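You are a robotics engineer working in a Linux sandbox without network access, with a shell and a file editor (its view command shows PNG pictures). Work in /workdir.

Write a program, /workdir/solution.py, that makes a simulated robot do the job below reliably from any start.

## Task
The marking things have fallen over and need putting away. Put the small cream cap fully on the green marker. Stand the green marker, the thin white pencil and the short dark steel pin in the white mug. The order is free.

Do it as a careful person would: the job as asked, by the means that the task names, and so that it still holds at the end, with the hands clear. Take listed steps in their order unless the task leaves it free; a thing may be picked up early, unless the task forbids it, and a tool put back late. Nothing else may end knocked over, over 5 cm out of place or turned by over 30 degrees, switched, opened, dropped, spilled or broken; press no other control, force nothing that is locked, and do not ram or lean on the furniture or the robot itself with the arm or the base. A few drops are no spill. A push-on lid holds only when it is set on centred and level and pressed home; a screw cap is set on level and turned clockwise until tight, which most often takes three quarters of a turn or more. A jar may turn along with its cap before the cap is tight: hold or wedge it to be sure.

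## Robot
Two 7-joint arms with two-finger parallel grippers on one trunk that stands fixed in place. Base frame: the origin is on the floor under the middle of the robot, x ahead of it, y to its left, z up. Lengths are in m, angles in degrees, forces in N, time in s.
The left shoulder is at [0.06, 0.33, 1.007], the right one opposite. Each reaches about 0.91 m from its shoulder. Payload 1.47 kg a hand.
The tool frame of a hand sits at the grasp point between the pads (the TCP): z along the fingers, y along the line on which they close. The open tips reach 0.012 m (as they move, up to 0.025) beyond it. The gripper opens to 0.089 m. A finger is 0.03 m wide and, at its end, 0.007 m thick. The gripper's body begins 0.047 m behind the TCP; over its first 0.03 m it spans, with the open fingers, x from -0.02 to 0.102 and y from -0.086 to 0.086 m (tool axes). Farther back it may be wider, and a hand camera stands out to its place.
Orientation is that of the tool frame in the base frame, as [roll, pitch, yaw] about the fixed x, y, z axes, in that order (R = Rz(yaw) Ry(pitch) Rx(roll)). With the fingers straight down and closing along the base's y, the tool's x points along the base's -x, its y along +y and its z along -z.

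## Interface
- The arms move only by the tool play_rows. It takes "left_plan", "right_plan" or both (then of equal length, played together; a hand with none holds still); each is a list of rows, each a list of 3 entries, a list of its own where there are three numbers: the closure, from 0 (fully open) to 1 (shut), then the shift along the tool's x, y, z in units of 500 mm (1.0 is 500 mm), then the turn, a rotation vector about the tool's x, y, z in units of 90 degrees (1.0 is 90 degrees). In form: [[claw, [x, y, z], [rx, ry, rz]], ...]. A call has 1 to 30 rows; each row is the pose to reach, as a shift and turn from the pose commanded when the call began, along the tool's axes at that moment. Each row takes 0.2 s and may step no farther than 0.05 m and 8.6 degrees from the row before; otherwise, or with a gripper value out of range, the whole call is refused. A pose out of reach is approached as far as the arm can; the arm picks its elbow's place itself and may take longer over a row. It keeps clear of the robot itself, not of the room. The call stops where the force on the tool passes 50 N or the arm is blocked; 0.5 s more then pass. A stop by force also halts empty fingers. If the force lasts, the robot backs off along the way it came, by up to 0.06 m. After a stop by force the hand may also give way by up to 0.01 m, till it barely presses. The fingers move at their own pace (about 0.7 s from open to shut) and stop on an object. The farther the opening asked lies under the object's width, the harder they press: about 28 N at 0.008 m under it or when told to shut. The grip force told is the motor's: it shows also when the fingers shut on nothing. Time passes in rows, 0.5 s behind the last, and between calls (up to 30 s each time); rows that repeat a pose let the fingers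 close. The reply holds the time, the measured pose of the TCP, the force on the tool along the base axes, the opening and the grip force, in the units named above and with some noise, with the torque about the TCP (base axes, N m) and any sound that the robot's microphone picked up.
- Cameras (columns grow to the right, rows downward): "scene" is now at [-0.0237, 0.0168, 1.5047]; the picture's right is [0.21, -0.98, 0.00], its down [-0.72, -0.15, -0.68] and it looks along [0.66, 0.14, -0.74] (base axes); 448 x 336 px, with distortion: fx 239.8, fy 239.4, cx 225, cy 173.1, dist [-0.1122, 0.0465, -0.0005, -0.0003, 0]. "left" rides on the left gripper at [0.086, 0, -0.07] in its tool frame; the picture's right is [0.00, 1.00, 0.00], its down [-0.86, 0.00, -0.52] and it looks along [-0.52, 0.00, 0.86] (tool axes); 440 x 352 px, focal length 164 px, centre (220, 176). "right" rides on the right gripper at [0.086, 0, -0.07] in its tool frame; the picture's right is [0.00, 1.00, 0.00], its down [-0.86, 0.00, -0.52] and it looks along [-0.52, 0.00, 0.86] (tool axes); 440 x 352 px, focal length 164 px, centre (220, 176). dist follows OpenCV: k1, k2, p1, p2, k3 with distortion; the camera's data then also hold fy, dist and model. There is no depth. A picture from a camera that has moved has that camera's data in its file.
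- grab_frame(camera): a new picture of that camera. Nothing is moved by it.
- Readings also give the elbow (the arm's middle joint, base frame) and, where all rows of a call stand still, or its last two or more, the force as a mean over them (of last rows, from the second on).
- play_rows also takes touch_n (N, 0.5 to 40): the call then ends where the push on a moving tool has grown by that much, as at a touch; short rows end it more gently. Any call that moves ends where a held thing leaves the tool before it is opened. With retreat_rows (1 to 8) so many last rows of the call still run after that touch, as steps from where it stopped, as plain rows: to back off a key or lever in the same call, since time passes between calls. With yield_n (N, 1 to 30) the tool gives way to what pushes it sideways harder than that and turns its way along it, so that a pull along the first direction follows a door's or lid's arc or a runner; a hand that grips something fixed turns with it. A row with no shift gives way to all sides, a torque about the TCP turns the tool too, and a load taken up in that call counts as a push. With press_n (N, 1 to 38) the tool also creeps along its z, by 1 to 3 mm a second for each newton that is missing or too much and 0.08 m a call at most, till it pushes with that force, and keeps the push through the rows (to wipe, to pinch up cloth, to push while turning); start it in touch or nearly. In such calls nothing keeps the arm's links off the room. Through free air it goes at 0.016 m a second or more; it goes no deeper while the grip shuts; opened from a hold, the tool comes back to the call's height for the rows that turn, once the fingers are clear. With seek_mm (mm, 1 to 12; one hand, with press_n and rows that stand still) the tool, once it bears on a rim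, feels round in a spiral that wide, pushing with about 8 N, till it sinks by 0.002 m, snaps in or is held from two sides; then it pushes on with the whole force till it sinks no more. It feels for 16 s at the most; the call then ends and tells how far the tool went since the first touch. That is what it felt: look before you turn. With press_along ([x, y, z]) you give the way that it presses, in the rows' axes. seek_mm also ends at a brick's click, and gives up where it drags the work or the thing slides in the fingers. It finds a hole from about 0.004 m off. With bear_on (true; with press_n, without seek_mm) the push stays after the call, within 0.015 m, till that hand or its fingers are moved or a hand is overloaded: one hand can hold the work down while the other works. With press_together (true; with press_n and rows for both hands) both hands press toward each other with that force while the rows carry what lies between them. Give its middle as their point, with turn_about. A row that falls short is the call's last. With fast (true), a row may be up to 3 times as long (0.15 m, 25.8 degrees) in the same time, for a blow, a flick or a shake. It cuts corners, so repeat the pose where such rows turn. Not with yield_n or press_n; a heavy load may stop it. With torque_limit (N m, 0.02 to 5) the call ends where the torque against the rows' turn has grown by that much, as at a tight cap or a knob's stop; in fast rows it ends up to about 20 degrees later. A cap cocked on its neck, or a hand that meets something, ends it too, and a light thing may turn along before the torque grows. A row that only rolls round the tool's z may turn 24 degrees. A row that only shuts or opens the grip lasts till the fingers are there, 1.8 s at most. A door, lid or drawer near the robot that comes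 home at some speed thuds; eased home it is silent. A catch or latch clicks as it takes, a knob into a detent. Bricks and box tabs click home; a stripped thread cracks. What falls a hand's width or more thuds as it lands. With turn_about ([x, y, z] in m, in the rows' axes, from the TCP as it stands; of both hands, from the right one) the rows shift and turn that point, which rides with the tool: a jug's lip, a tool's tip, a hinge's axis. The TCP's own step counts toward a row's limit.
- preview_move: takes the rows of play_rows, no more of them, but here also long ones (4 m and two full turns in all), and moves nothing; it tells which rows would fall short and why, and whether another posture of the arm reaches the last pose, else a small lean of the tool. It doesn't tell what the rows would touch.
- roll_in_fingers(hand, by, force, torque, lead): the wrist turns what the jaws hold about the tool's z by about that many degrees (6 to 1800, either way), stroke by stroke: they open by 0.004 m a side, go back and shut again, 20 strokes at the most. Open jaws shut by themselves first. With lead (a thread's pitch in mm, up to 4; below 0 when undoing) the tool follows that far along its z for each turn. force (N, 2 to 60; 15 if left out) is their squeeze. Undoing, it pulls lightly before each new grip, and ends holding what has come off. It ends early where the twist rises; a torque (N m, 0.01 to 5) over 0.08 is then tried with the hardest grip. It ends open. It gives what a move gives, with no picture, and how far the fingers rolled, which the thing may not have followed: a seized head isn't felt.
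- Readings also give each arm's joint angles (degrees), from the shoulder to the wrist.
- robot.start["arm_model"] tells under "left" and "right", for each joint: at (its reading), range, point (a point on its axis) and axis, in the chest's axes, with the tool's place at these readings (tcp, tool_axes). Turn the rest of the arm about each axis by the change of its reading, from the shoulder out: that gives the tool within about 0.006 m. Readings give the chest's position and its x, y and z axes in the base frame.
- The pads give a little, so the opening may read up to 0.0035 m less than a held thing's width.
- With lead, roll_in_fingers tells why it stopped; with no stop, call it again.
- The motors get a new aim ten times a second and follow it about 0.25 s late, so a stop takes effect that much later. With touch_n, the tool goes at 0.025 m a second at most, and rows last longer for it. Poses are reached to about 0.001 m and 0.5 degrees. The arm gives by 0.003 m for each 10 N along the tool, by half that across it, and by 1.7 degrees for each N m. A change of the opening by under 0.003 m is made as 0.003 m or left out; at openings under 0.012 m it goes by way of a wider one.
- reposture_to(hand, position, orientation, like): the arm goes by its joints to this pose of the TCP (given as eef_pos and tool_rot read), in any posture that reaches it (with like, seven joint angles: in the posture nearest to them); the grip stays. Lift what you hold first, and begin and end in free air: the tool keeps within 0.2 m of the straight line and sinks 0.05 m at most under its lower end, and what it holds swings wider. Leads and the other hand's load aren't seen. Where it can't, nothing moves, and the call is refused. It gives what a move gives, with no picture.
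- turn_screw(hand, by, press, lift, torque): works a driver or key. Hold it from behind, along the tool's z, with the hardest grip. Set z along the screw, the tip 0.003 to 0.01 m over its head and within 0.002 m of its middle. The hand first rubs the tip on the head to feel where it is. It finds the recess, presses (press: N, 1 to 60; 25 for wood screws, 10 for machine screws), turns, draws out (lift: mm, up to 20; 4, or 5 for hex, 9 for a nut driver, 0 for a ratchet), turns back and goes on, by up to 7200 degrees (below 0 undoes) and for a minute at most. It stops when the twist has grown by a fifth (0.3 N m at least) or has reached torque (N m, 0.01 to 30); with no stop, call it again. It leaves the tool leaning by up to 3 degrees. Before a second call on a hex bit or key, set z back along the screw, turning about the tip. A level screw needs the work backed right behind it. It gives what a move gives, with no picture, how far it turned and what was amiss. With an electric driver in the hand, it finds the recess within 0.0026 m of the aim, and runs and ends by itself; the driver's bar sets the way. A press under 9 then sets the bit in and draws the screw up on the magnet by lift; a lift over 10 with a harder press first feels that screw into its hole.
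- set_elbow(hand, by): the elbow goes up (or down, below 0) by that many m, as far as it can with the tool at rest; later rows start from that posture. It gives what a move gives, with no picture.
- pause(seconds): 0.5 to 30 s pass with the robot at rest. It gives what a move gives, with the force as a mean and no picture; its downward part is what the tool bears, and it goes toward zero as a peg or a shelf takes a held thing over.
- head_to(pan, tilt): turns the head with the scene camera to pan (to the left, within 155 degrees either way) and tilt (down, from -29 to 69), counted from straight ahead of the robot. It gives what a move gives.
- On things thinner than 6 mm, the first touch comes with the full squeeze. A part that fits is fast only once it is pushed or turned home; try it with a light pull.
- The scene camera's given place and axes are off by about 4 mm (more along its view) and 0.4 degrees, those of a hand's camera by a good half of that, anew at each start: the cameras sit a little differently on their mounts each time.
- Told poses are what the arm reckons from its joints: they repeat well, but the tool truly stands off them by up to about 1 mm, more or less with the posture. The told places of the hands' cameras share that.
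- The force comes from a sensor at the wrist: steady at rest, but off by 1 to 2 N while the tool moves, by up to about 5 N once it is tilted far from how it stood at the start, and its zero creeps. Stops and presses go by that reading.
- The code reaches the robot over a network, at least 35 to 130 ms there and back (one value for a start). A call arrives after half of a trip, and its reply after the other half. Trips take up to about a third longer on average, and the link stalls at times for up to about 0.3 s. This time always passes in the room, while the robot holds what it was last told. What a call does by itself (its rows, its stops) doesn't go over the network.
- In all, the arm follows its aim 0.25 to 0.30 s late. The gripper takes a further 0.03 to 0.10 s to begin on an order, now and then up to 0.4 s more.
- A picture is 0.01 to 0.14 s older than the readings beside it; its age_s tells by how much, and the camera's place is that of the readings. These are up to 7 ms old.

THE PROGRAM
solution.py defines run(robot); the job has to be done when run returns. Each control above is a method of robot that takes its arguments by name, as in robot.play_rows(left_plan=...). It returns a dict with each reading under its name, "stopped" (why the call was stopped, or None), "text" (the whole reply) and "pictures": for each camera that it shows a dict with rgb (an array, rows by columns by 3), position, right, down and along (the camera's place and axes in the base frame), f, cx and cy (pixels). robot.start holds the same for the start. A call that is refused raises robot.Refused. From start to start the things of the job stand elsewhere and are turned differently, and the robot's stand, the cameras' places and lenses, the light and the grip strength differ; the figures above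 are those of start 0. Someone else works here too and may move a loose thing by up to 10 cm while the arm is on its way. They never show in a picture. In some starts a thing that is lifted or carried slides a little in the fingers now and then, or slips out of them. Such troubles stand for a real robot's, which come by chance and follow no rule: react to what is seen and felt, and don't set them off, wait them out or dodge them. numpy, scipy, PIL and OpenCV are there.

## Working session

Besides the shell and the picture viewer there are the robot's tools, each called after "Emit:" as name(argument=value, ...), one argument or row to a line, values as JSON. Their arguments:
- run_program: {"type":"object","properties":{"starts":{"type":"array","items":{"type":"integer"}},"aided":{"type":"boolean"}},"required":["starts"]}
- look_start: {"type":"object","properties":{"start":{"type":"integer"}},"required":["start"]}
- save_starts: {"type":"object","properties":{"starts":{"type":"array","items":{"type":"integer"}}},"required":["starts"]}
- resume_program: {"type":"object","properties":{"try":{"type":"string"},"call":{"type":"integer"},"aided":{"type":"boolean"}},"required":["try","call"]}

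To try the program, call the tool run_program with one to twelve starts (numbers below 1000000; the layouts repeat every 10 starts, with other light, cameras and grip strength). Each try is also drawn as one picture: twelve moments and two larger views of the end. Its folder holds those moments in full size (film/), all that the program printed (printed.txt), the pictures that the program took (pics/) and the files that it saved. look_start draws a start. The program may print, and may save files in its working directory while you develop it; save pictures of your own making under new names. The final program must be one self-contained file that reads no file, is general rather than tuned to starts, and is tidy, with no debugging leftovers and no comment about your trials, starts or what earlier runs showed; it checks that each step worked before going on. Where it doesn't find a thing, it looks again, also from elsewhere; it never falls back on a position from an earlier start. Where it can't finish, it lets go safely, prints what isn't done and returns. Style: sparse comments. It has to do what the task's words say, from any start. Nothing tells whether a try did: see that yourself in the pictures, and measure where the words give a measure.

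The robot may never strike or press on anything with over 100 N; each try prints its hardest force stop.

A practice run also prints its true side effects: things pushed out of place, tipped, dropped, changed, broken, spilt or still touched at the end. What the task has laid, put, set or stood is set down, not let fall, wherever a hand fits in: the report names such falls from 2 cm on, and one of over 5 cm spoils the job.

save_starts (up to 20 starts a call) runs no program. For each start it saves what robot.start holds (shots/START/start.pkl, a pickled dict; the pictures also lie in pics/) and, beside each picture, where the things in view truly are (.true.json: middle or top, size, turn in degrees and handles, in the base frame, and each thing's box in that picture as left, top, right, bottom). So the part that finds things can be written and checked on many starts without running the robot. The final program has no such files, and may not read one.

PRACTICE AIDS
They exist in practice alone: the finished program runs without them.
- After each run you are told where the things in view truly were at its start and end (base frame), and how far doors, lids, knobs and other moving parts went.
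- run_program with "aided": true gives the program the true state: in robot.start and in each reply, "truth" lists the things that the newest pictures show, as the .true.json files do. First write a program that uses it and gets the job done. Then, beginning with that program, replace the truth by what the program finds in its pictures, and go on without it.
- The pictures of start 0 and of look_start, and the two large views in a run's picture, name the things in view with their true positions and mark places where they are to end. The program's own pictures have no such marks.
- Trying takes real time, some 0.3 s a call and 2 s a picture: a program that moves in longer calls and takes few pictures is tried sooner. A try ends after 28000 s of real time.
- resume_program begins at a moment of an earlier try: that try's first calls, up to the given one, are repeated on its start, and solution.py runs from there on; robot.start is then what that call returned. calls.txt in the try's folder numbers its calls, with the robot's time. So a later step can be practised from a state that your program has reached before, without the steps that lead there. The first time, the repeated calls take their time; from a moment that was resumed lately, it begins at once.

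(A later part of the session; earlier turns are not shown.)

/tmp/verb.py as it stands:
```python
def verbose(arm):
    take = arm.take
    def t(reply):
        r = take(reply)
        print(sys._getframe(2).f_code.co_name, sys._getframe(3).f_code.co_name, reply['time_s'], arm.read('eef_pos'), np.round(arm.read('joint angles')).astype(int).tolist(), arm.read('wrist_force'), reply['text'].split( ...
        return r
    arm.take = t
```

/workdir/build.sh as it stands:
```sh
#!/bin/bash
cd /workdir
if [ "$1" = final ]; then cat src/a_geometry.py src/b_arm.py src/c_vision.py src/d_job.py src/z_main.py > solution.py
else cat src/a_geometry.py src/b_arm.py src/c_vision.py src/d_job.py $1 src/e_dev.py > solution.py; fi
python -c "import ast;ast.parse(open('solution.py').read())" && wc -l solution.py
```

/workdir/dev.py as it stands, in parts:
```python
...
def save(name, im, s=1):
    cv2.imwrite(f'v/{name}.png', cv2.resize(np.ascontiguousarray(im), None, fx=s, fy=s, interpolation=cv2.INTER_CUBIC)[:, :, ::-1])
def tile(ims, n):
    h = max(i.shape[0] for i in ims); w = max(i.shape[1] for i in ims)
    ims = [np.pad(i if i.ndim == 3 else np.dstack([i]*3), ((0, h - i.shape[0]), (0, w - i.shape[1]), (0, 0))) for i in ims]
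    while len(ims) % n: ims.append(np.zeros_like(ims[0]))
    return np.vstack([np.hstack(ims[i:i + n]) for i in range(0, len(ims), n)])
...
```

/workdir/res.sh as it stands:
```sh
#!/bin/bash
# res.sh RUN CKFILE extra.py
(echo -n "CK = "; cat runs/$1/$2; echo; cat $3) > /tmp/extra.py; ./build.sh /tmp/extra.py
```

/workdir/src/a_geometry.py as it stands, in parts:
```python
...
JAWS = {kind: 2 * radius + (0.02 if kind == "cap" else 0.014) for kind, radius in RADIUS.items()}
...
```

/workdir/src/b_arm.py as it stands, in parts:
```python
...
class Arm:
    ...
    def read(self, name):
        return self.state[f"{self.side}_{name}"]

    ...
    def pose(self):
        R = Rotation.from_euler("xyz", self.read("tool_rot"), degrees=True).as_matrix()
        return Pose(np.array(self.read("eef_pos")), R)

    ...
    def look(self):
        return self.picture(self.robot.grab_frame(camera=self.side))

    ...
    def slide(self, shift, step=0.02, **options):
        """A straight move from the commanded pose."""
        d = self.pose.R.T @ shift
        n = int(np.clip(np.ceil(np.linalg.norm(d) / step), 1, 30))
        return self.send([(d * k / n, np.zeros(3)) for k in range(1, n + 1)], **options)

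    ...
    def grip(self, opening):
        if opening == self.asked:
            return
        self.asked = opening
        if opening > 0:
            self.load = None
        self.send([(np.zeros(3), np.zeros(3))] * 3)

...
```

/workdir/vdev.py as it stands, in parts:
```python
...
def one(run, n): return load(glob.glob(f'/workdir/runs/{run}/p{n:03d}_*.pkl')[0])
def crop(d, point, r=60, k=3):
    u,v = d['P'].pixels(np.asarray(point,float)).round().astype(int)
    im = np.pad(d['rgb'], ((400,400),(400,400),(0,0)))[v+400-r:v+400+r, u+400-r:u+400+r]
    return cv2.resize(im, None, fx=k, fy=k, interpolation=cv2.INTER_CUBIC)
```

```bash
cd /workdir; for s in 32 38 34; do echo == $s; n=$(grep -n "done choose_grasp capped" runs/024_start$s/log.txt | head -1 | cut -d: -f1); tail -n +$n runs/024_start$s/log.txt | head -32 | cut -c1-190; done
```

```text
== 32
[131] done choose_grasp capped marker left capped marker interim False cost 0.17 yaw -30
[134] find_lying find capped marker n=1 0.82 err [-1.2  2.3  0.5] tilt 89 hd -31/-31
[134] done choose_grasp capped marker left capped marker interim False cost 0.17 yaw -31
[139] fit_lying confirm capped marker 0.72 err [-3.9  3.1  0.5] tilt 89 hd -31/-31
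[141] done lower -1.3
[143] fit_lying confirm capped marker 0.74 err [-0.4  1.8  0.2] tilt 89 hd -31/-31
[145] in hand timber marker left [-58.6  -0.1  18.9] model None tilt 89 exp 90 op 0.0145
[145] done grasp 
[145] done pick 
[148] find_mug locate_mug n=1 0.48 [-0.5  1.3] table 0.8702
[150] find_mug locate_mug n=1 0.44 [-0.5  2.2] table 0.8702
[150] fit_newcomer stand capped marker 0.97 dfoot [ 3.8 -0.  -1.3] dang 0.6
[154] done lower 2.1
[156] MOVED timber marker [0.693, 0.06, 0.945] -> [0.689, 0.06, 0.945] yaw -135.0 -135.0 tilt 6 9 stand g
[157] MOVED timber marker [0.689, 0.06, 0.945] -> [0.676, 0.077, 0.947] yaw -135.0 -135.0 tilt 9 11 stand g
[158] MOVED timber marker [0.676, 0.077, 0.947] -> [0.654, 0.114, 0.998] yaw -135.0 -128.0 tilt 11 31 stand g
[159] MOVED timber marker [0.654, 0.114, 0.998] -> [0.671, 0.186, 0.866] yaw -128.0 -90.0 tilt 31 90 stand g
[161] find_mug locate_mug n=1 0.50 [-0.3  1.3] table 0.8702
[161] find_in_mug stand capped marker n=2 0.07 lean 7 true 90
[161] SETBACK stand the capped marker is not seen in the mug
[170] done unwind 
[186] find_mug survey n=6 0.42 [-1.2  1.5] table 0.8702
[186] find_lying find capped marker n=6 0.47 err [-0.  -3.8 11.2] tilt 90 hd 179/0
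[186] done survey 
[186] done choose_grasp capped marker left capped marker interim True cost 1.94 yaw -1
[188] find_lying find capped marker n=1 0.78 err [ 5.  -1.  11.2] tilt 90 hd 180/0
[188] done choose_grasp capped marker left capped marker interim True cost 2.04 yaw -0
[191] fit_lying confirm capped marker 0.69 err [ 8.5 -0.7 11.2] tilt 90 hd 180/0
[193] done lower -0.9
[195] fit_lying confirm capped marker 0.68 err [10.7 -1.  11.3] tilt 90 hd 180/0
[196] MOVED timber marker [0.671, 0.186, 0.866] -> [0.672, 0.183, 0.867] yaw -90.0 -91.0 tilt 90 91 grasp g
[197] MOVED timber marker [0.672, 0.183, 0.867] -> [0.672, 0.192, 0.866] yaw -91.0 -89.0 tilt 91 89 grasp g
== 38
[160] done choose_grasp capped marker right capped marker interim False cost 0.24 yaw 0
[163] find_lying find capped marker n=1 0.88 err [-2.   0.5  0.3] tilt 89 hd -1/177
[163] done choose_grasp capped marker right capped marker interim False cost 0.24 yaw -1
[168] fit_lying confirm capped marker 0.73 err [-5.   0.   0.3] tilt 89 hd -1/177
[170] done lower -1.0
[172] fit_lying confirm capped marker 0.83 err [-1.2  0.6  0.3] tilt 89 hd -1/177
[174] in hand timber marker right [-57.7  -0.2  19.1] model None tilt 89 exp 90 op 0.0144
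[174] done grasp 
[174] done pick 
[177] find_mug locate_mug n=1 0.71 [-0.2  1.7] table 0.8703
[179] find_mug locate_mug n=1 0.71 [-0.4  0.8] table 0.8703
[179] fit_newcomer stand capped marker 0.97 dfoot [ 5.8 -0.  -0.5] dang 0.4
[182] done lower 4.4
[184] MOVED timber marker [0.72, -0.127, 0.945] -> [0.722, -0.131, 0.945] yaw 61.0 61.0 tilt 5 6 stand g
[185] MOVED timber marker [0.722, -0.131, 0.945] -> [0.704, -0.155, 0.946] yaw 61.0 61.0 tilt 6 6 stand g
[186] MOVED timber marker [0.704, -0.155, 0.946] -> [0.677, -0.182, 0.999] yaw 61.0 66.0 tilt 6 28 stand g
[187] heard thud, thud stop 
[187] MOVED timber marker [0.677, -0.182, 0.999] -> [0.641, -0.342, 0.007] yaw 66.0 56.0 tilt 28 90 stand g
[189] find_mug locate_mug n=1 0.72 [-0.4  0.9] table 0.8703
[189] find_in_mug stand capped marker n=2 0.07 lean 7 true 90
[189] SETBACK stand the capped marker is not seen in the mug
[198] done unwind 
[214] find_mug survey n=6 0.58 [-2.3  1.5] table 0.8703
[214] find_lying find capped marker n=6 0.07 err [-301.2  418.5  870.3] tilt 90 hd -93/146
[221] find_mug locate_mug n=3 0.58 [-0.4  1.1] table 0.8703
[221] find_in_mug look_in_mug capped marker n=3 0.06 lean 25 true 90
[231] find_lying find capped marker n=4 0.00 
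[238] find_mug locate_mug n=3 0.60 [-0.8  1.1] table 0.8703
[238] find_in_mug look_in_mug capped marker n=3 0.06 lean 10 true 90
[248] find_lying find capped marker n=4 0.00 
[255] find_mug locate_mug n=3 0.56 [-0.6  1.1] table 0.8703
[255] find_in_mug look_in_mug capped marker n=3 0.07 lean 10 true 90
== 34
[190] done choose_grasp capped marker left capped marker interim False cost 0.23 yaw 0
[193] find_lying find capped marker n=1 0.81 err [-3.   0.7 -0.7] tilt 89 hd -0/0
[193] done choose_grasp capped marker left capped marker interim False cost 0.23 yaw -0
[198] fit_lying confirm capped marker 0.62 err [-3.   0.6 -0.7] tilt 89 hd -1/0
[200] done lower -1.1
[202] fit_lying confirm capped marker 0.74 err [-3.3  0.6 -0.8] tilt 89 hd -1/0
[204] in hand timber marker left [-57.2   0.1  17.9] model None tilt 89 exp 90 op 0.0143
[204] done grasp 
[204] done pick 
[207] find_mug locate_mug n=1 0.45 [1.7 0.1] table 0.8692
[209] find_mug locate_mug n=1 0.43 [0.6 0.5] table 0.8692
[209] fit_newcomer stand capped marker 0.97 dfoot [8.1 0.  0.7] dang 0.3
[211] find_mug locate_mug n=1 0.43 [0.6 0.3] table 0.8692
[211] fit_newcomer stand capped marker 0.98 dfoot [-0.6 -0.   0.6] dang 0.3
[214] MOVED water mug [0.673, -0.003, 0.91] -> [0.667, 0.0, 0.91] yaw 179.0 175.0 tilt 0 0 lower g
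[214] MOVED mechanical pencil [0.708, -0.031, 0.947] -> [0.678, -0.023, 0.931] yaw -147.0 -120.0 tilt 4 38 lower g
[214] MOVED steel pin [0.666, -0.006, 0.92] -> [0.656, 0.001, 0.921] yaw 55.0 40.0 tilt 22 15 lower g
[215] done lower 5.7
[217] MOVED timber marker [0.667, -0.016, 0.945] -> [0.663, -0.012, 0.945] yaw -152.0 -152.0 tilt 7 9 stand g
[217] MOVED mechanical pencil [0.677, -0.023, 0.931] -> [0.674, -0.02, 0.93] yaw -120.0 -118.0 tilt 39 40 stand g
[218] MOVED timber marker [0.663, -0.012, 0.945] -> [0.66, -0.002, 0.944] yaw -152.0 -151.0 tilt 9 15 stand g
[222] find_mug locate_mug n=1 0.37 [0.6 1.4] table 0.8692
[222] find_in_mug stand capped marker n=2 0.25 lean 14 true 15
[222] SETBACK stand the capped marker is not seen in the mug
[238] find_mug survey n=6 0.38 [-1.1  1. ] table 0.8692
[238] find_lying find capped marker n=6 0.00 
[245] find_mug locate_mug n=3 0.40 [0.4 0.8] table 0.8692
[245] find_in_mug look_in_mug capped marker n=3 0.24 lean 16 true 15
[255] find_lying find capped marker n=4 0.00 
[262] find_mug locate_mug n=3 0.41 [-0.1  1.2] table 0.8692
[262] find_in_mug look_in_mug capped marker n=3 0.29 lean 16 true 15
[262] done survey 
```

View /workdir/runs/024_start32/film.png

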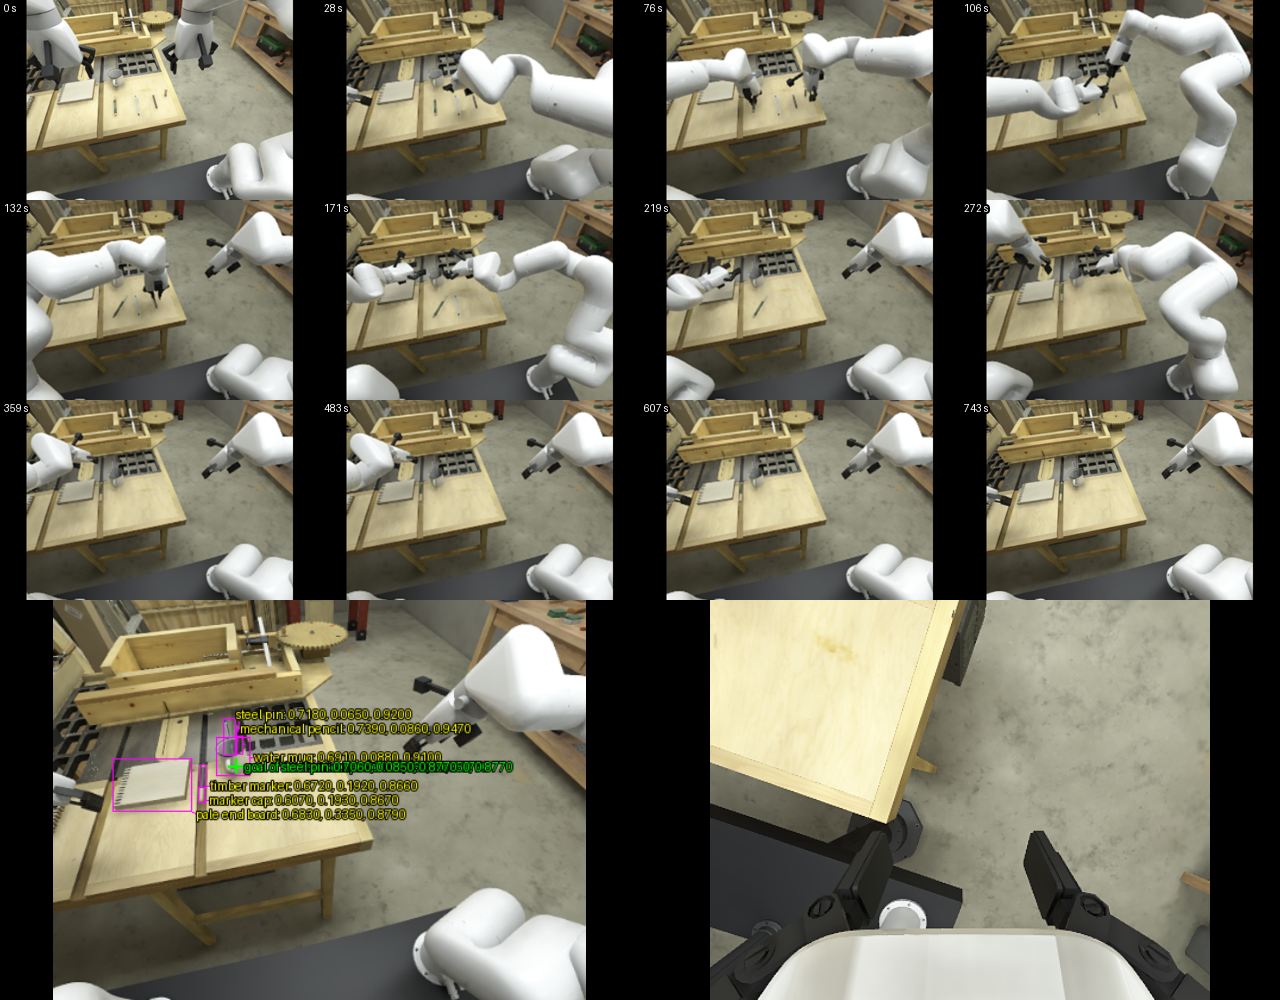

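```bash
cd /workdir && cat vdev.py | head -50; ls runs/024_start38 | head -80; ls runs/024_start38/pics | wc -l; sed -n 175,190p runs/024_start38/calls.txt
```

```text
import pickle, glob
exec(open('/workdir/src/a_geometry.py').read()); exec(open('/workdir/src/c_vision.py').read())
from dev import save, tile
def pose_of(st, side): return Pose(np.array(st[side+'_eef_pos']), Rotation.from_euler('xyz', st[side+'_tool_rot'], degrees=True).as_matrix())
def load(f, shift=None):
    d = pickle.load(open(f,'rb')); side=d['side']
    if shift is None: shift = d['shift'] if 'shift' in d else cal(f.rsplit('/',1)[0])[side]
    if 'pic' not in d: d['pic'] = dict(rgb=d['rgb'], f=d['f'], cx=d['centre'][0]+0.5, cy=d['centre'][1]+0.5)
    d['P'] = Picture(d['pic'], pose_of(d['state'], side), d['state'][side+'_opening'], shift); d['opening']=d['state'][side+'_opening']
    d['rgb'] = np.asarray(d['pic']['rgb'])
    return d
_c={}
def cal(run):
    if run not in _c:
        _c[run]={}
        for f in sorted(glob.glob(run+'/p*_survey.pkl'))[:2]:
            d=load(f,np.zeros(3)); _c[run][d['side']]=camera_shift(d['P'],d['opening'])
    return _c[run]
NAMES = {"pin": "steel pin", "pencil": "mechanical pencil", "marker": "timber marker", "cap": "marker cap", "capped marker": "timber marker"}
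def true_rod(T, kind):
    t = T[NAMES[kind]]
    up = toward(t['yaw'] + 90) if t['tilt'] > 45 else Z
    L = LENGTH['marker' if kind == 'capped marker' else kind]
    return Rod(kind, np.array(t['centre']) - up * L / 2, up)
def true_mug(T):
    t=T['water mug']; return flat(t['centre']) - 0.016 * toward(t['yaw']) + 0.87 * Z
def rgb(log): return np.nan_to_num(np.exp(log)-10).clip(0,255).astype(np.uint8)
def one(run, n): return load(glob.glob(f'/workdir/runs/{run}/p{n:03d}_*.pkl')[0])
def crop(d, point, r=60, k=3):
    u,v = d['P'].pixels(np.asarray(point,float)).round().astype(int)
    im = np.pad(d['rgb'], ((400,400),(400,400),(0,0)))[v+400-r:v+400+r, u+400-r:u+400+r]
    return cv2.resize(im, None, fx=k, fy=k, interpolation=cv2.INTER_CUBIC)
calls.txt
ck000_survey.txt
ck018_cap_marker.txt
ck018_pick.txt
ck026_survey.txt
ck042_cap_marker.txt
ck042_pick.txt
ck054_pick.txt
ck098_put_down.txt
ck102_pick.txt
ck114_stand.txt
ck131_pick.txt
ck144_stand.txt
ck160_pick.txt
ck174_stand.txt
ck189_survey.txt
ck255_survey.txt
ck310_survey.txt
film
film.png
log.txt
p001_overview.pkl
p002_overview.pkl
p003_overview.pkl
p004_overview.pkl
p005_overview.pkl
p006_overview.pkl
p007_inspect.pkl
p008_confirm.pkl
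p009_overview.pkl
p010_overview.pkl
p011_overview.pkl
p012_overview.pkl
p013_overview.pkl
p014_overview.pkl
p015_inspect.pkl
p016_confirm.pkl
p017_confirm.pkl
p018_inspect.pkl
p019_inspect.pkl
p020_confirm.pkl
p021_cap_marker.pkl
p022_line_up.pkl
p023_line_up.pkl
p024_line_up.pkl
p025_line_up.pkl
p026_inspect.pkl
p027_confirm.pkl
p028_confirm.pkl
p029_stand.pkl
p030_stand.pkl
p031_stand.pkl
p032_stand.pkl
p033_inspect.pkl
p034_confirm.pkl
p035_confirm.pkl
p036_stand.pkl
p037_stand.pkl
p038_stand.pkl
p039_stand.pkl
p040_inspect.pkl
p041_confirm.pkl
p042_confirm.pkl
p043_stand.pkl
p044_stand.pkl
p045_stand.pkl
p046_stand.pkl
p047_overview.pkl
p048_overview.pkl
p049_overview.pkl
p050_overview.pkl
p051_overview.pkl
p052_overview.pkl
p053_look_in_mug.pkl
p054_look_in_mug.pkl
p055_look_in_mug.pkl
p056_overview.pkl
p057_overview.pkl
p058_overview.pkl
p059_overview.pkl
242
175 313.6 s play_rows
176 317.1 s play_rows
177 317.3 s grab_frame
178 319.2 s play_rows
179 319.3 s grab_frame
180 320.3 s play_rows
181 325.1 s play_rows
182 327.2 s play_rows
183 328.1 s play_rows
184 329.6 s play_rows
185 331.4 s play_rows
186 333.7 s play_rows
187 335.6 s play_rows
188 335.7 s grab_frame
189 335.8 s grab_frame
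190 339.2 s play_rows
```

```bash
cd /workdir && ls runs/024_start38/pics | sed -n 150,200p | tr '\n' ' '; cat dev.py | head -30; cat > /tmp/x4.py <<'EOF'
def FAULT(job, spy):
    arm = job.right
    verbose(arm)
    other = job.left
    def snap(n):
        t = spy.T['timber marker']; c = spy.T['marker cap']; print(n, arm.read('opening'), t['centre'], t['tilt'], t['yaw'], c)
        for a in (arm, other): a.look()
    print(arm.load)
    snap('start')
    arm.grip(JAWS['capped marker']); snap('open')
    back = -arm.pose.R[:, 2]
    arm.slide(0.01 * back, 0.005); snap('back')
    arm.slide(0.01 * back, 0.005); snap('back')
    arm.grip(0.05); snap('wide')
    arm.slide(0.016 * back, 0.005); snap('back')
    return True
EOF
cat /tmp/verb.py >> /tmp/x4.py;  ./res.sh 024_start38 ck174_stand.txt /tmp/x4.py
```

```text
296_left.png 300_right.json 300_right.png 302_right.json 302_right.png 304_right.json 304_right.png 308_right.json 308_right.png 310_right.json 310_right.png 312_right.json 312_right.png 315_left.json 315_left.png 317_left.json 317_left.png 320_right.json 320_right.png 322_right.json 322_right.png 326_right.json 326_right.png 328_right.json 328_right.png 330_right.json 330_right.png 333_left.json 333_left.png 335_left.json 335_left.png 338_right.json 338_right.png 340_right.json 340_right.png 343_right.json 343_right.png 345_right.json 345_right.png 348_right.json 348_right.png 351_left.json 351_left.png 353_left.json 353_left.png 355_left.json 355_left.png 358_right.json 358_right.png 360_right.json 360_right.png import pickle, cv2, numpy as np
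def L(run, n): return pickle.load(open(f'runs/{run}/{n}.pkl','rb'))
def proj(p, X):
    d = np.asarray(X) - p['position']
    z = d @ p['along']
    return np.stack([p['cx'] + p['f'] * (d @ p['right']) / z, p['cy'] + p['f'] * (d @ p['down']) / z], -1)
def ray(p, u, v):
    return p['along'] + p['right'] * (u - p['cx']) / p['f'] + p['down'] * (v - p['cy']) / p['f']
def plane(p, o, ex, ey, w, h, res):
    a, b = np.meshgrid(np.arange(w) * res, np.arange(h) * res)
    X = np.asarray(o) + a[..., None] * np.asarray(ex) + b[..., None] * np.asarray(ey)
    uv = proj(p, X).astype(np.float32)
    return cv2.remap(p['rgb'], uv[..., 0], uv[..., 1], cv2.INTER_CUBIC)
def save(name, im, s=1):
    cv2.imwrite(f'v/{name}.png', cv2.resize(np.ascontiguousarray(im), None, fx=s, fy=s, interpolation=cv2.INTER_CUBIC)[:, :, ::-1])
def tile(ims, n):
    h = max(i.shape[0] for i in ims); w = max(i.shape[1] for i in ims)
    ims = [np.pad(i if i.ndim == 3 else np.dstack([i]*3), ((0, h - i.shape[0]), (0, w - i.shape[1]), (0, 0))) for i in ims]
    while len(ims) % n: ims.append(np.zeros_like(ims[0]))
    return np.vstack([np.hstack(ims[i:i + n]) for i in range(0, len(ims), n)])
from scipy.spatial.transform import Rotation as Rot
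AM = pickle.load(open('/workdir/shots/0/start.pkl','rb'))['arm_model']
def fk(side, q):
    m = AM[side]; R = np.eye(3); t = np.zeros(3); pts = []; axes = []
    for i in range(7):
        a = np.array(m['axis'][i]); p = np.array(m['point'][i])
        pts.append(R @ p + t); axes.append(R @ a)
        Ri = Rot.from_rotvec(a / np.linalg.norm(a) * np.radians(q[i] - m['at'][i])).as_matrix()
        t = t + R @ (p - Ri @ p); R = R @ Ri
    pts.append(R @ np.array(m['tcp']) + t)
1463 solution.py
```

Emit:
resume_program(
  try="024_start38",
  call=183,
  aided=true,
)

```text
start 38: the program ran to its end; ended at 337 s after 17 calls; force stops 0; side effects: none; picture: runs/025_start38/film.png
truly, at the start (base frame, m): timber marker middle [0.521, 0.159, 0.876], turned -90.0 degrees; water mug middle [0.684, -0.114, 0.91], turned 117.0 degrees; mechanical pencil middle [0.493, 0.039, 0.874], turned -90.0 degrees; steel pin middle [0.497, -0.06, 0.875], turned -90.0 degrees; marker cap middle [0.53, -0.131, 0.897], turned -90.0 degrees
truly, at the end (base frame, m): timber marker middle [0.7, -0.148, 0.934], turned 73.0 degrees; water mug middle [0.684, -0.114, 0.91], turned 117.0 degrees; mechanical pencil middle [0.667, -0.105, 0.947], turned -34.0 degrees; steel pin middle [0.708, -0.11, 0.921], turned -56.0 degrees; marker cap middle [0.684, -0.183, 0.986], turned -30.0 degrees
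Rod(kind='capped marker', foot=array([-0.13016067,  0.        ,  0.01776517]), up=array([0.99996192, 0.        , 0.00872702]))
start 0.0144 [0.72, -0.127, 0.945] 5 61.0 {'name': 'marker cap', 'centre': [0.727, -0.128, 1.01], 'size': [0.016, 0.015, 0.055], 'yaw': -43.0, 'tilt': 5, 'foot_top_z': [0.982, 1.039]}
grip FAULT 329.8 [0.7132, -0.1408, 1.0042] [-52, 77, 72, 110, -63, -19, -15] [0.6, 0.5, 0.3] 
open 0.028 [0.721, -0.13, 0.945] 6 61.0 {'name': 'marker cap', 'centre': [0.727, -0.135, 1.01], 'size': [0.016, 0.015, 0.055], 'yaw': -42.0, 'tilt': 6, 'foot_top_z': [0.981, 1.038]}
slide FAULT 332.2 [0.7063, -0.1482, 1.004] [-54, 77, 73, 112, -64, -19, -14] [0.8, 0.4, 0.3] 
back 0.028 [0.714, -0.138, 0.944] 11 62.0 {'name': 'marker cap', 'centre': [0.714, -0.15, 1.009], 'size': [0.016, 0.015, 0.055], 'yaw': -41.0, 'tilt': 11, 'foot_top_z': [0.98, 1.038]}
slide FAULT 333.5 [0.7002, -0.1559, 1.0053] [-56, 77, 73, 113, -65, -18, -14] [0.7, 0.6, 0.2] 
back 0.028 [0.703, -0.15, 0.937] 31 64.0 {'name': 'marker cap', 'centre': [0.688, -0.181, 0.993], 'size': [0.016, 0.015, 0.055], 'yaw': -37.0, 'tilt': 31, 'foot_top_z': [0.965, 1.021]}
grip FAULT 335.2 [0.7003, -0.1558, 1.0052] [-56, 77, 73, 113, -65, -18, -14] [0.8, 0.6, 0.3] 
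wide 0.05 [0.703, -0.149, 0.937] 32 64.0 {'name': 'marker cap', 'centre': [0.689, -0.181, 0.992], 'size': [0.016, 0.015, 0.055], 'yaw': -37.0, 'tilt': 32, 'foot_top_z': [0.964, 1.02]}
slide FAULT 337.0 [0.6888, -0.1676, 1.0056] [-60, 77, 74, 116, -66, -18, -14] [0.8, 0.3, 0.2] 
back 0.05 [0.7, -0.148, 0.934] 37 73.0 {'name': 'marker cap', 'centre': [0.684, -0.183, 0.986], 'size': [0.016, 0.015, 0.055], 'yaw': -30.0, 'tilt': 37, 'foot_top_z': [0.959, 1.013]}
```

```bash
cd /workdir && ls runs/025_start38 && cat > /tmp/v.py <<'EOF'
from vdev import *
ims=[]
for n in (1,3,5,7):
    d=one('025_start38',n); ims.append(crop(d, d['truth']['marker cap']['centre'],r=80,k=2))
for n in (2,4,6,8):
    d=one('025_start38',n); ims.append(crop(d, [0.727,-0.13,1.0],r=40,k=4))
save('rel',tile(ims,4))
EOF
PYTHONPATH=. python /tmp/v.py
```

```text
calls.txt
film
film.png
log.txt
p001_snap.pkl
p002_snap.pkl
p003_snap.pkl
p004_snap.pkl
p005_snap.pkl
p006_snap.pkl
p007_snap.pkl
p008_snap.pkl
p009_snap.pkl
p010_snap.pkl
p011_snap.pkl
p012_snap.pkl
pics
printed.txt
solution.pyTraceback (most recent call last):
  File "/tmp/v.py", line 1, in <module>
    from vdev import *
  File "/workdir/vdev.py", line 2, in <module>
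    exec(open('/workdir/src/a_geometry.py').read()); exec(open('/workdir/src/c_vision.py').read())
    ~~~~^^^^^^^^^^^^^^^^^^^^^^^^^^^^^^^^^^^^^^^^^^^
  File "<string>", line 7, in <module>
ModuleNotFoundError: No module named 'cv2'
```

View /workdir/v/rel.png

```text
The path /workdir/v/rel.png does not exist. Please provide a valid path.
```

View /workdir/v/rel.png

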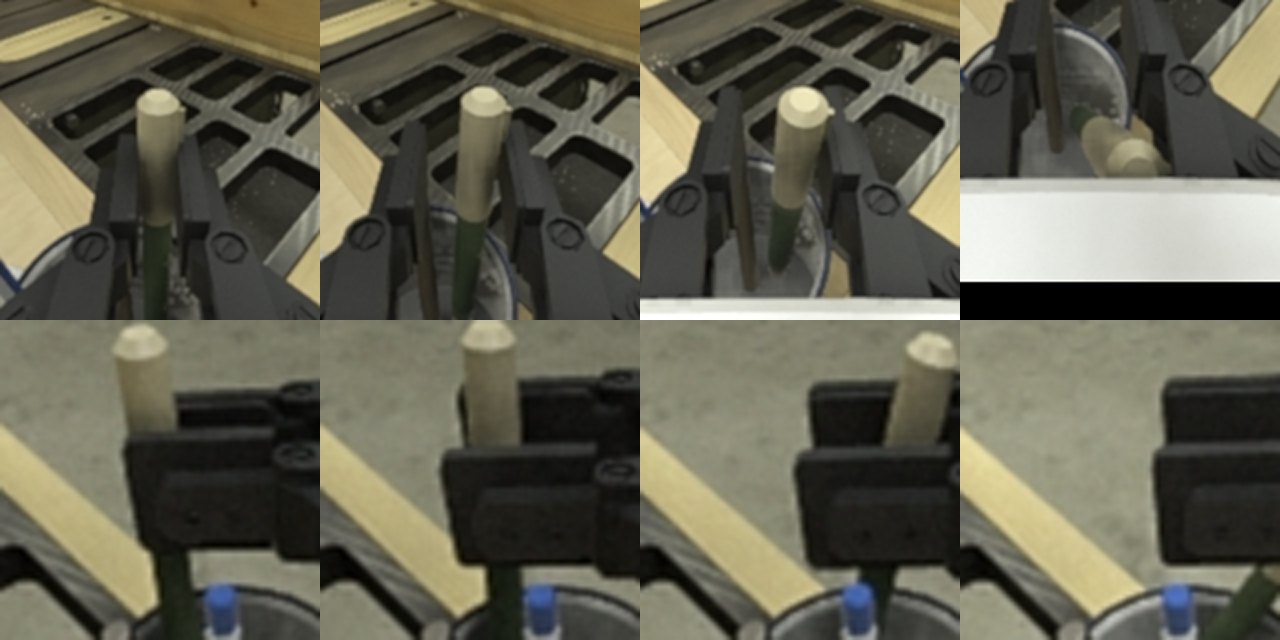

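```bash
cd /workdir && n=$(grep -n "done choose_grasp pin" runs/024_start34/log.txt | head -1 | cut -d: -f1); tail -n +$n runs/024_start34/log.txt | grep -v -E "confirm|find_lying" | head -75 | cut -c1-170
```

```text
[76] done choose_grasp pin right pin interim False cost 0.35 yaw 0
[79] done choose_grasp pin right pin interim False cost 0.35 yaw -0
[84] done lower 0.4
[88] in hand steel pin right [-43.2   0.6  21.5] model [-43.8   0.   20.8] tilt 90 exp 90 op 0.0099
[88] done grasp 
[88] done pick 
[92] find_mug locate_mug n=1 0.82 [-0.2 -1. ] table 0.8705
[94] find_mug locate_mug n=1 0.78 [-0.5 -0.4] table 0.8705
[94] fit_newcomer stand pin 0.95 dfoot [-0.4 -0.  -0.4] dang 0.2
[97] done lower 0.1
[99] MOVED steel pin [0.712, 0.018, 0.922] -> [0.714, 0.02, 0.921] yaw -47.0 -46.0 tilt 15 18 stand g
[104] find_mug locate_mug n=1 0.75 [-0.4 -0.6] table 0.8705
[104] find_in_mug stand pin n=2 0.70 lean 16 true 18
[104] done stand 
[104] done choose_grasp pencil left pencil interim False cost 0.36 yaw -0
[107] done choose_grasp pencil left pencil interim False cost 0.35 yaw -1
[112] done lower -2.1
[116] in hand mechanical pencil left [-46.4  -0.8  21.1] model [-46.7   0.   21.9] tilt 90 exp 90 op 0.0092
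[116] done grasp 
[116] done pick 
[119] find_mug locate_mug n=1 0.37 [ 1. -1.] table 0.8694
[121] find_mug locate_mug n=1 0.50 [ 0.  -0.4] table 0.8694
[121] fit_newcomer stand pencil 0.95 dfoot [ 8.3 -0.  -0.8] dang 0.3
[123] find_mug locate_mug n=1 0.48 [ 0.  -0.4] table 0.8694
[123] fit_newcomer stand pencil 0.94 dfoot [13.8 -0.  -2. ] dang 3.0
[125] find_mug locate_mug n=1 0.48 [ 0.2 -0.4] table 0.8694
[125] fit_newcomer stand pencil 0.89 dfoot [ 8.2 -0.   0.3] dang 0.1
[127] find_mug locate_mug n=1 0.49 [ 0.2 -0.3] table 0.8694
[127] fit_newcomer stand pencil 0.94 dfoot [ 0.5 -0.   1.9] dang 1.8
[129] done lower 29.9
[132] find_mug locate_mug n=1 0.47 [ 0.2 -0.3] table 0.8694
[132] fit_newcomer stand pencil 0.83 dfoot [-2.5  0.  -2.7] dang 2.4
[134] done lower 27.2
[137] find_mug locate_mug n=1 0.49 [-0.6 -0.8] table 0.8694
[137] fit_newcomer stand pencil 0.97 dfoot [ 0.5 -0.  -1.1] dang 1.2
[140] done lower 27.8
[141] SETBACK stand found no way down into the mug for the pencil
[143] MOVED water mug [0.688, -0.007, 0.91] -> [0.673, -0.003, 0.91] yaw -156.0 180.0 tilt 0 0 go put_down
[143] MOVED steel pin [0.715, 0.02, 0.921] -> [0.666, -0.006, 0.92] yaw -46.0 55.0 tilt 18 22 go put_down
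[145] in hand mechanical pencil left [-46.2  -0.8  17.9] model [-18.1  -0.   24.2] tilt 88 exp 90 op 0.0097
[145] done lower -0.7
[147] done put_down 
[163] find_mug survey n=6 0.49 [-1.5  0. ] table 0.8694
[163] done survey 
[163] done choose_grasp pencil left pencil interim False cost 0.23 yaw -61
[165] done choose_grasp pencil left pencil interim False cost 0.23 yaw -61
[171] done lower -1.1
[175] in hand mechanical pencil left [-46.2  -0.9  21. ] model [-46.4   0.   22.1] tilt 90 exp 90 op 0.0097
[175] done grasp 
[175] done pick 
[178] find_mug locate_mug n=1 0.38 [ 0.6 -0.7] table 0.8693
[180] find_mug locate_mug n=1 0.48 [ 0.6 -0.2] table 0.8693
[180] fit_newcomer stand pencil 0.92 dfoot [ 6.9 -0.  -0.9] dang 0.5
[183] done lower 6.5
[190] find_mug locate_mug n=1 0.51 [0.4 0.1] table 0.8693
[190] find_in_mug stand pencil n=2 0.51 lean 8 true 4
[190] done stand 
[190] done choose_grasp capped marker left capped marker interim False cost 0.23 yaw 0
[193] done choose_grasp capped marker left capped marker interim False cost 0.23 yaw -0
[200] done lower -1.1
[204] in hand timber marker left [-57.2   0.1  17.9] model None tilt 89 exp 90 op 0.0143
[204] done grasp 
[204] done pick 
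[207] find_mug locate_mug n=1 0.45 [1.7 0.1] table 0.8692
[209] find_mug locate_mug n=1 0.43 [0.6 0.5] table 0.8692
[209] fit_newcomer stand capped marker 0.97 dfoot [8.1 0.  0.7] dang 0.3
[211] find_mug locate_mug n=1 0.43 [0.6 0.3] table 0.8692
[211] fit_newcomer stand capped marker 0.98 dfoot [-0.6 -0.   0.6] dang 0.3
[214] MOVED water mug [0.673, -0.003, 0.91] -> [0.667, 0.0, 0.91] yaw 179.0 175.0 tilt 0 0 lower g
[214] MOVED mechanical pencil [0.708, -0.031, 0.947] -> [0.678, -0.023, 0.931] yaw -147.0 -120.0 tilt 4 38 lower g
[214] MOVED steel pin [0.666, -0.006, 0.92] -> [0.656, 0.001, 0.921] yaw 55.0 40.0 tilt 22 15 lower g
[215] done lower 5.7
[217] MOVED timber marker [0.667, -0.016, 0.945] -> [0.663, -0.012, 0.945] yaw -152.0 -152.0 tilt 7 9 stand g
[217] MOVED mechanical pencil [0.677, -0.023, 0.931] -> [0.674, -0.02, 0.93] yaw -120.0 -118.0 tilt 39 40 stand g
[218] MOVED timber marker [0.663, -0.012, 0.945] -> [0.66, -0.002, 0.944] yaw -152.0 -151.0 tilt 9 15 stand g
```

```bash
cd /workdir && for r in runs/024_start*; do echo "== $r"; grep -E "fit_newcomer stand|done lower|find_in_mug stand|MOVED.*(stand|lower) g" $r/log.txt | awk '/fit_newcomer/{k=$4; d=$0; sub(/.*dfoot/,"",d); f=1; next} /done lower/{if(f) print k, d, "lower", $4; f=0; next} {sub(/yaw.*tilt/,"tilt"); gsub(/mechanical |timber |steel |water /,""); print "     ", $0}' | grep -v "MOVED pin.*tilt 1[0-9] [12][0-9]" | cut -c1-120 | head -24; done
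```

```text
== runs/024_start31
pin  [ 2.3  0.  -2.4] dang 0.9 lower 2.7
      [104] find_in_mug stand pin n=2 0.75 lean 17 true 18
pencil  [-6.7 -0.  -0.5] dang 0.1 lower 1.8
      [133] find_in_mug stand pencil n=2 0.45 lean 10 true 4
capped  [-3.7  0.  -1.9] dang 0.8 lower -4.5
      [157] MOVED marker [0.773, -0.039, 0.945] -> [0.776, -0.039, 0.945] tilt 5 9 stand g
      [162] find_in_mug stand capped marker n=2 0.59 lean 9 true 9
== runs/024_start32
pin  [-0.2  0.   0.3] dang 0.2 lower 1.0
      [105] find_in_mug stand pin n=2 0.50 lean 23 true 19
pencil  [ 0.   0.  -0.9] dang 0.3 lower -0.8
      [131] find_in_mug stand pencil n=2 0.38 lean 10 true 5
capped  [ 3.8 -0.  -1.3] dang 0.6 lower 2.1
      [156] MOVED marker [0.693, 0.06, 0.945] -> [0.689, 0.06, 0.945] tilt 6 9 stand g
      [157] MOVED marker [0.689, 0.06, 0.945] -> [0.676, 0.077, 0.947] tilt 9 11 stand g
      [158] MOVED marker [0.676, 0.077, 0.947] -> [0.654, 0.114, 0.998] tilt 11 31 stand g
      [159] MOVED marker [0.654, 0.114, 0.998] -> [0.671, 0.186, 0.866] tilt 31 90 stand g
      [161] find_in_mug stand capped marker n=2 0.07 lean 7 true 90
== runs/024_start33
pin  [-0.7  0.  -1.9] dang 0.5 lower 0.5
      [107] MOVED pin [0.733, 0.012, 0.922] -> [0.735, 0.009, 0.921] tilt 165 162 stand g
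      [112] find_in_mug stand pin n=2 0.65 lean 16 true 162
pencil  [ 7.  -0.  -1.3] dang 1.4 lower 6.0
      [137] MOVED pencil [0.699, 0.007, 0.947] -> [0.695, 0.007, 0.946] tilt 4 8 stand g
      [138] MOVED pencil [0.695, 0.007, 0.946] -> [0.703, 0.03, 0.929] tilt 8 42 stand g
      [142] find_in_mug stand pencil n=2 0.80 lean 41 true 42
capped  [ 4.3 -0.  -2. ] dang 0.9 lower 3.2
      [167] MOVED marker [0.749, 0.038, 0.945] -> [0.743, 0.034, 0.946] tilt 5 6 stand g
      [168] MOVED marker [0.743, 0.034, 0.946] -> [0.723, 0.06, 0.947] tilt 6 6 stand g
      [169] MOVED marker [0.723, 0.06, 0.947] -> [0.711, 0.043, 0.931] tilt 6 40 stand g
      [169] MOVED pencil [0.703, 0.03, 0.929] -> [0.698, 0.02, 0.931] tilt 42 39 stand g
      [172] find_in_mug stand capped marker n=2 0.43 lean 20 true 40
== runs/024_start34
pin  [-0.4 -0.  -0.4] dang 0.2 lower 0.1
      [104] find_in_mug stand pin n=2 0.70 lean 16 true 18
pencil  [ 0.5 -0.   1.9] dang 1.8 lower 29.9
pencil  [-2.5  0.  -2.7] dang 2.4 lower 27.2
pencil  [ 0.5 -0.  -1.1] dang 1.2 lower 27.8
pencil  [ 6.9 -0.  -0.9] dang 0.5 lower 6.5
      [190] find_in_mug stand pencil n=2 0.51 lean 8 true 4
      [214] MOVED mug [0.673, -0.003, 0.91] -> [0.667, 0.0, 0.91] tilt 0 0 lower g
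      [214] MOVED pencil [0.708, -0.031, 0.947] -> [0.678, -0.023, 0.931] tilt 4 38 lower g
      [214] MOVED pin [0.666, -0.006, 0.92] -> [0.656, 0.001, 0.921] tilt 22 15 lower g
capped  [-0.6 -0.   0.6] dang 0.3 lower 5.7
      [217] MOVED marker [0.667, -0.016, 0.945] -> [0.663, -0.012, 0.945] tilt 7 9 stand g
      [217] MOVED pencil [0.677, -0.023, 0.931] -> [0.674, -0.02, 0.93] tilt 39 40 stand g
      [218] MOVED marker [0.663, -0.012, 0.945] -> [0.66, -0.002, 0.944] tilt 9 15 stand g
      [222] find_in_mug stand capped marker n=2 0.25 lean 14 true 15
== runs/024_start35
pin  [-1.5 -0.   0.5] dang 0.3 lower -0.7
      [97] MOVED pin [0.587, -0.036, 0.922] -> [0.589, -0.034, 0.921] tilt 165 162 stand g
      [102] find_in_mug stand pin n=2 0.67 lean 16 true 162
pencil  [ 7.5 -0.   0.3] dang 0.5 lower 7.1
      [134] find_in_mug stand pencil n=2 0.50 lean 8 true 6
capped  [ 6.  -0.   3.9] dang 3.2 lower 4.0
      [158] MOVED marker [0.558, -0.073, 0.945] -> [0.567, -0.067, 0.931] tilt 8 41 stand g
      [163] find_in_mug stand capped marker n=2 0.42 lean 38 true 41
== runs/024_start36
pin  [ 0.6 -0.   2.7] dang 1.3 lower 0.6
      [104] MOVED pin [0.67, -0.078, 0.921] -> [0.671, -0.082, 0.92] tilt 163 159 stand g
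      [109] find_in_mug stand pin n=2 0.64 lean 23 true 159
pencil  [ 1.3 -0.   0.2] dang 0.1 lower -9.2
      [136] MOVED pencil [0.673, -0.035, 0.948] -> [0.677, -0.035, 0.947] tilt 3 6 stand g
      [137] MOVED pencil [0.677, -0.035, 0.947] -> [0.676, -0.068, 0.929] tilt 6 42 stand g
      [137] MOVED pin [0.671, -0.082, 0.92] -> [0.668, -0.083, 0.92] tilt 159 159 stand g
      [141] find_in_mug stand pencil n=2 0.60 lean 39 true 42
capped  [5.7 0.  3.9] dang 1.8 lower 3.3
      [166] MOVED marker [0.645, -0.086, 0.945] -> [0.647, -0.092, 0.944] tilt 7 12 stand g
      [171] find_in_mug stand capped marker n=2 0.51 lean 16 true 12
== runs/024_start37
pin  [-3.   0.   0.5] dang 0.4 lower -1.8
      [128] find_in_mug stand pin n=2 0.65 lean 16 true 17
pencil  [-3.   0.   0.4] dang 0.1 lower 5.0
      [187] find_in_mug stand pencil n=2 0.48 lean 11 true 5
capped  [ 3.7 -0.   0.9] dang 0.4 lower 0.6
      [216] find_in_mug stand capped marker n=2 0.48 lean 7 true 7
== runs/024_start38
pin  [ 0.4  0.  -0.7] dang 0.1 lower 1.7
      [131] find_in_mug stand pin n=2 0.69 lean 16 true 18
pencil  [-7.7 -0.  -0.2] dang 0.1 lower -7.4
      [160] find_in_mug stand pencil n=2 0.33 lean 1 true 5
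capped  [ 5.8 -0.  -0.5] dang 0.4 lower 4.4
      [184] MOVED marker [0.72, -0.127, 0.945] -> [0.722, -0.131, 0.945] tilt 5 6 stand g
      [185] MOVED marker [0.722, -0.131, 0.945] -> [0.704, -0.155, 0.946] tilt 6 6 stand g
      [186] MOVED marker [0.704, -0.155, 0.946] -> [0.677, -0.182, 0.999] tilt 6 28 stand g
      [187] MOVED marker [0.677, -0.182, 0.999] -> [0.641, -0.342, 0.007] tilt 28 90 stand g
      [189] find_in_mug stand capped marker n=2 0.07 lean 7 true 90
== runs/024_start39
pin  [ 2.7  0.  -2.2] dang 1.9 lower 2.6
      [94] MOVED pin [0.631, -0.215, 0.922] -> [0.632, -0.218, 0.921] tilt 167 164 stand g
      [99] find_in_mug stand pin n=2 0.55 lean 23 true 164
pencil  [3.2 0.  1.5] dang 1.8 lower None
pencil  [ 4.1 -0.  -0.1] dang 0.0 lower -14.1
      [150] find_in_mug stand pencil n=2 0.42 lean 3 true 5
capped  [ 1.5 -0.  -0.7] dang 0.2 lower -0.1
      [174] MOVED marker [0.652, -0.183, 0.945] -> [0.656, -0.183, 0.945] tilt 5 8 stand g
      [179] find_in_mug stand capped marker n=2 0.43 lean 15 true 9
== runs/024_start40
pin  [ 0.  -0.  -0.9] dang 0.4 lower 1.4
      [128] MOVED pin [0.702, -0.097, 0.922] -> [0.703, -0.1, 0.921] tilt 166 163 stand g
      [133] find_in_mug stand pin n=2 0.52 lean 23 true 163
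pencil  [-0.4  0.   0.9] dang 0.4 lower -8.6
      [160] MOVED pencil [0.707, -0.051, 0.948] -> [0.713, -0.052, 0.946] tilt 4 7 stand g
      [161] MOVED pencil [0.713, -0.052, 0.946] -> [0.706, -0.085, 0.927] tilt 7 43 stand g
      [165] find_in_mug stand pencil n=2 0.74 lean 42 true 43
capped  [ 5.1  0.  -1.5] dang 0.6 lower 22.0
capped  [0.6 0.  0.9] dang 0.3 lower 3.9
      [199] find_in_mug stand capped marker n=2 0.47 lean 7 true 7
```

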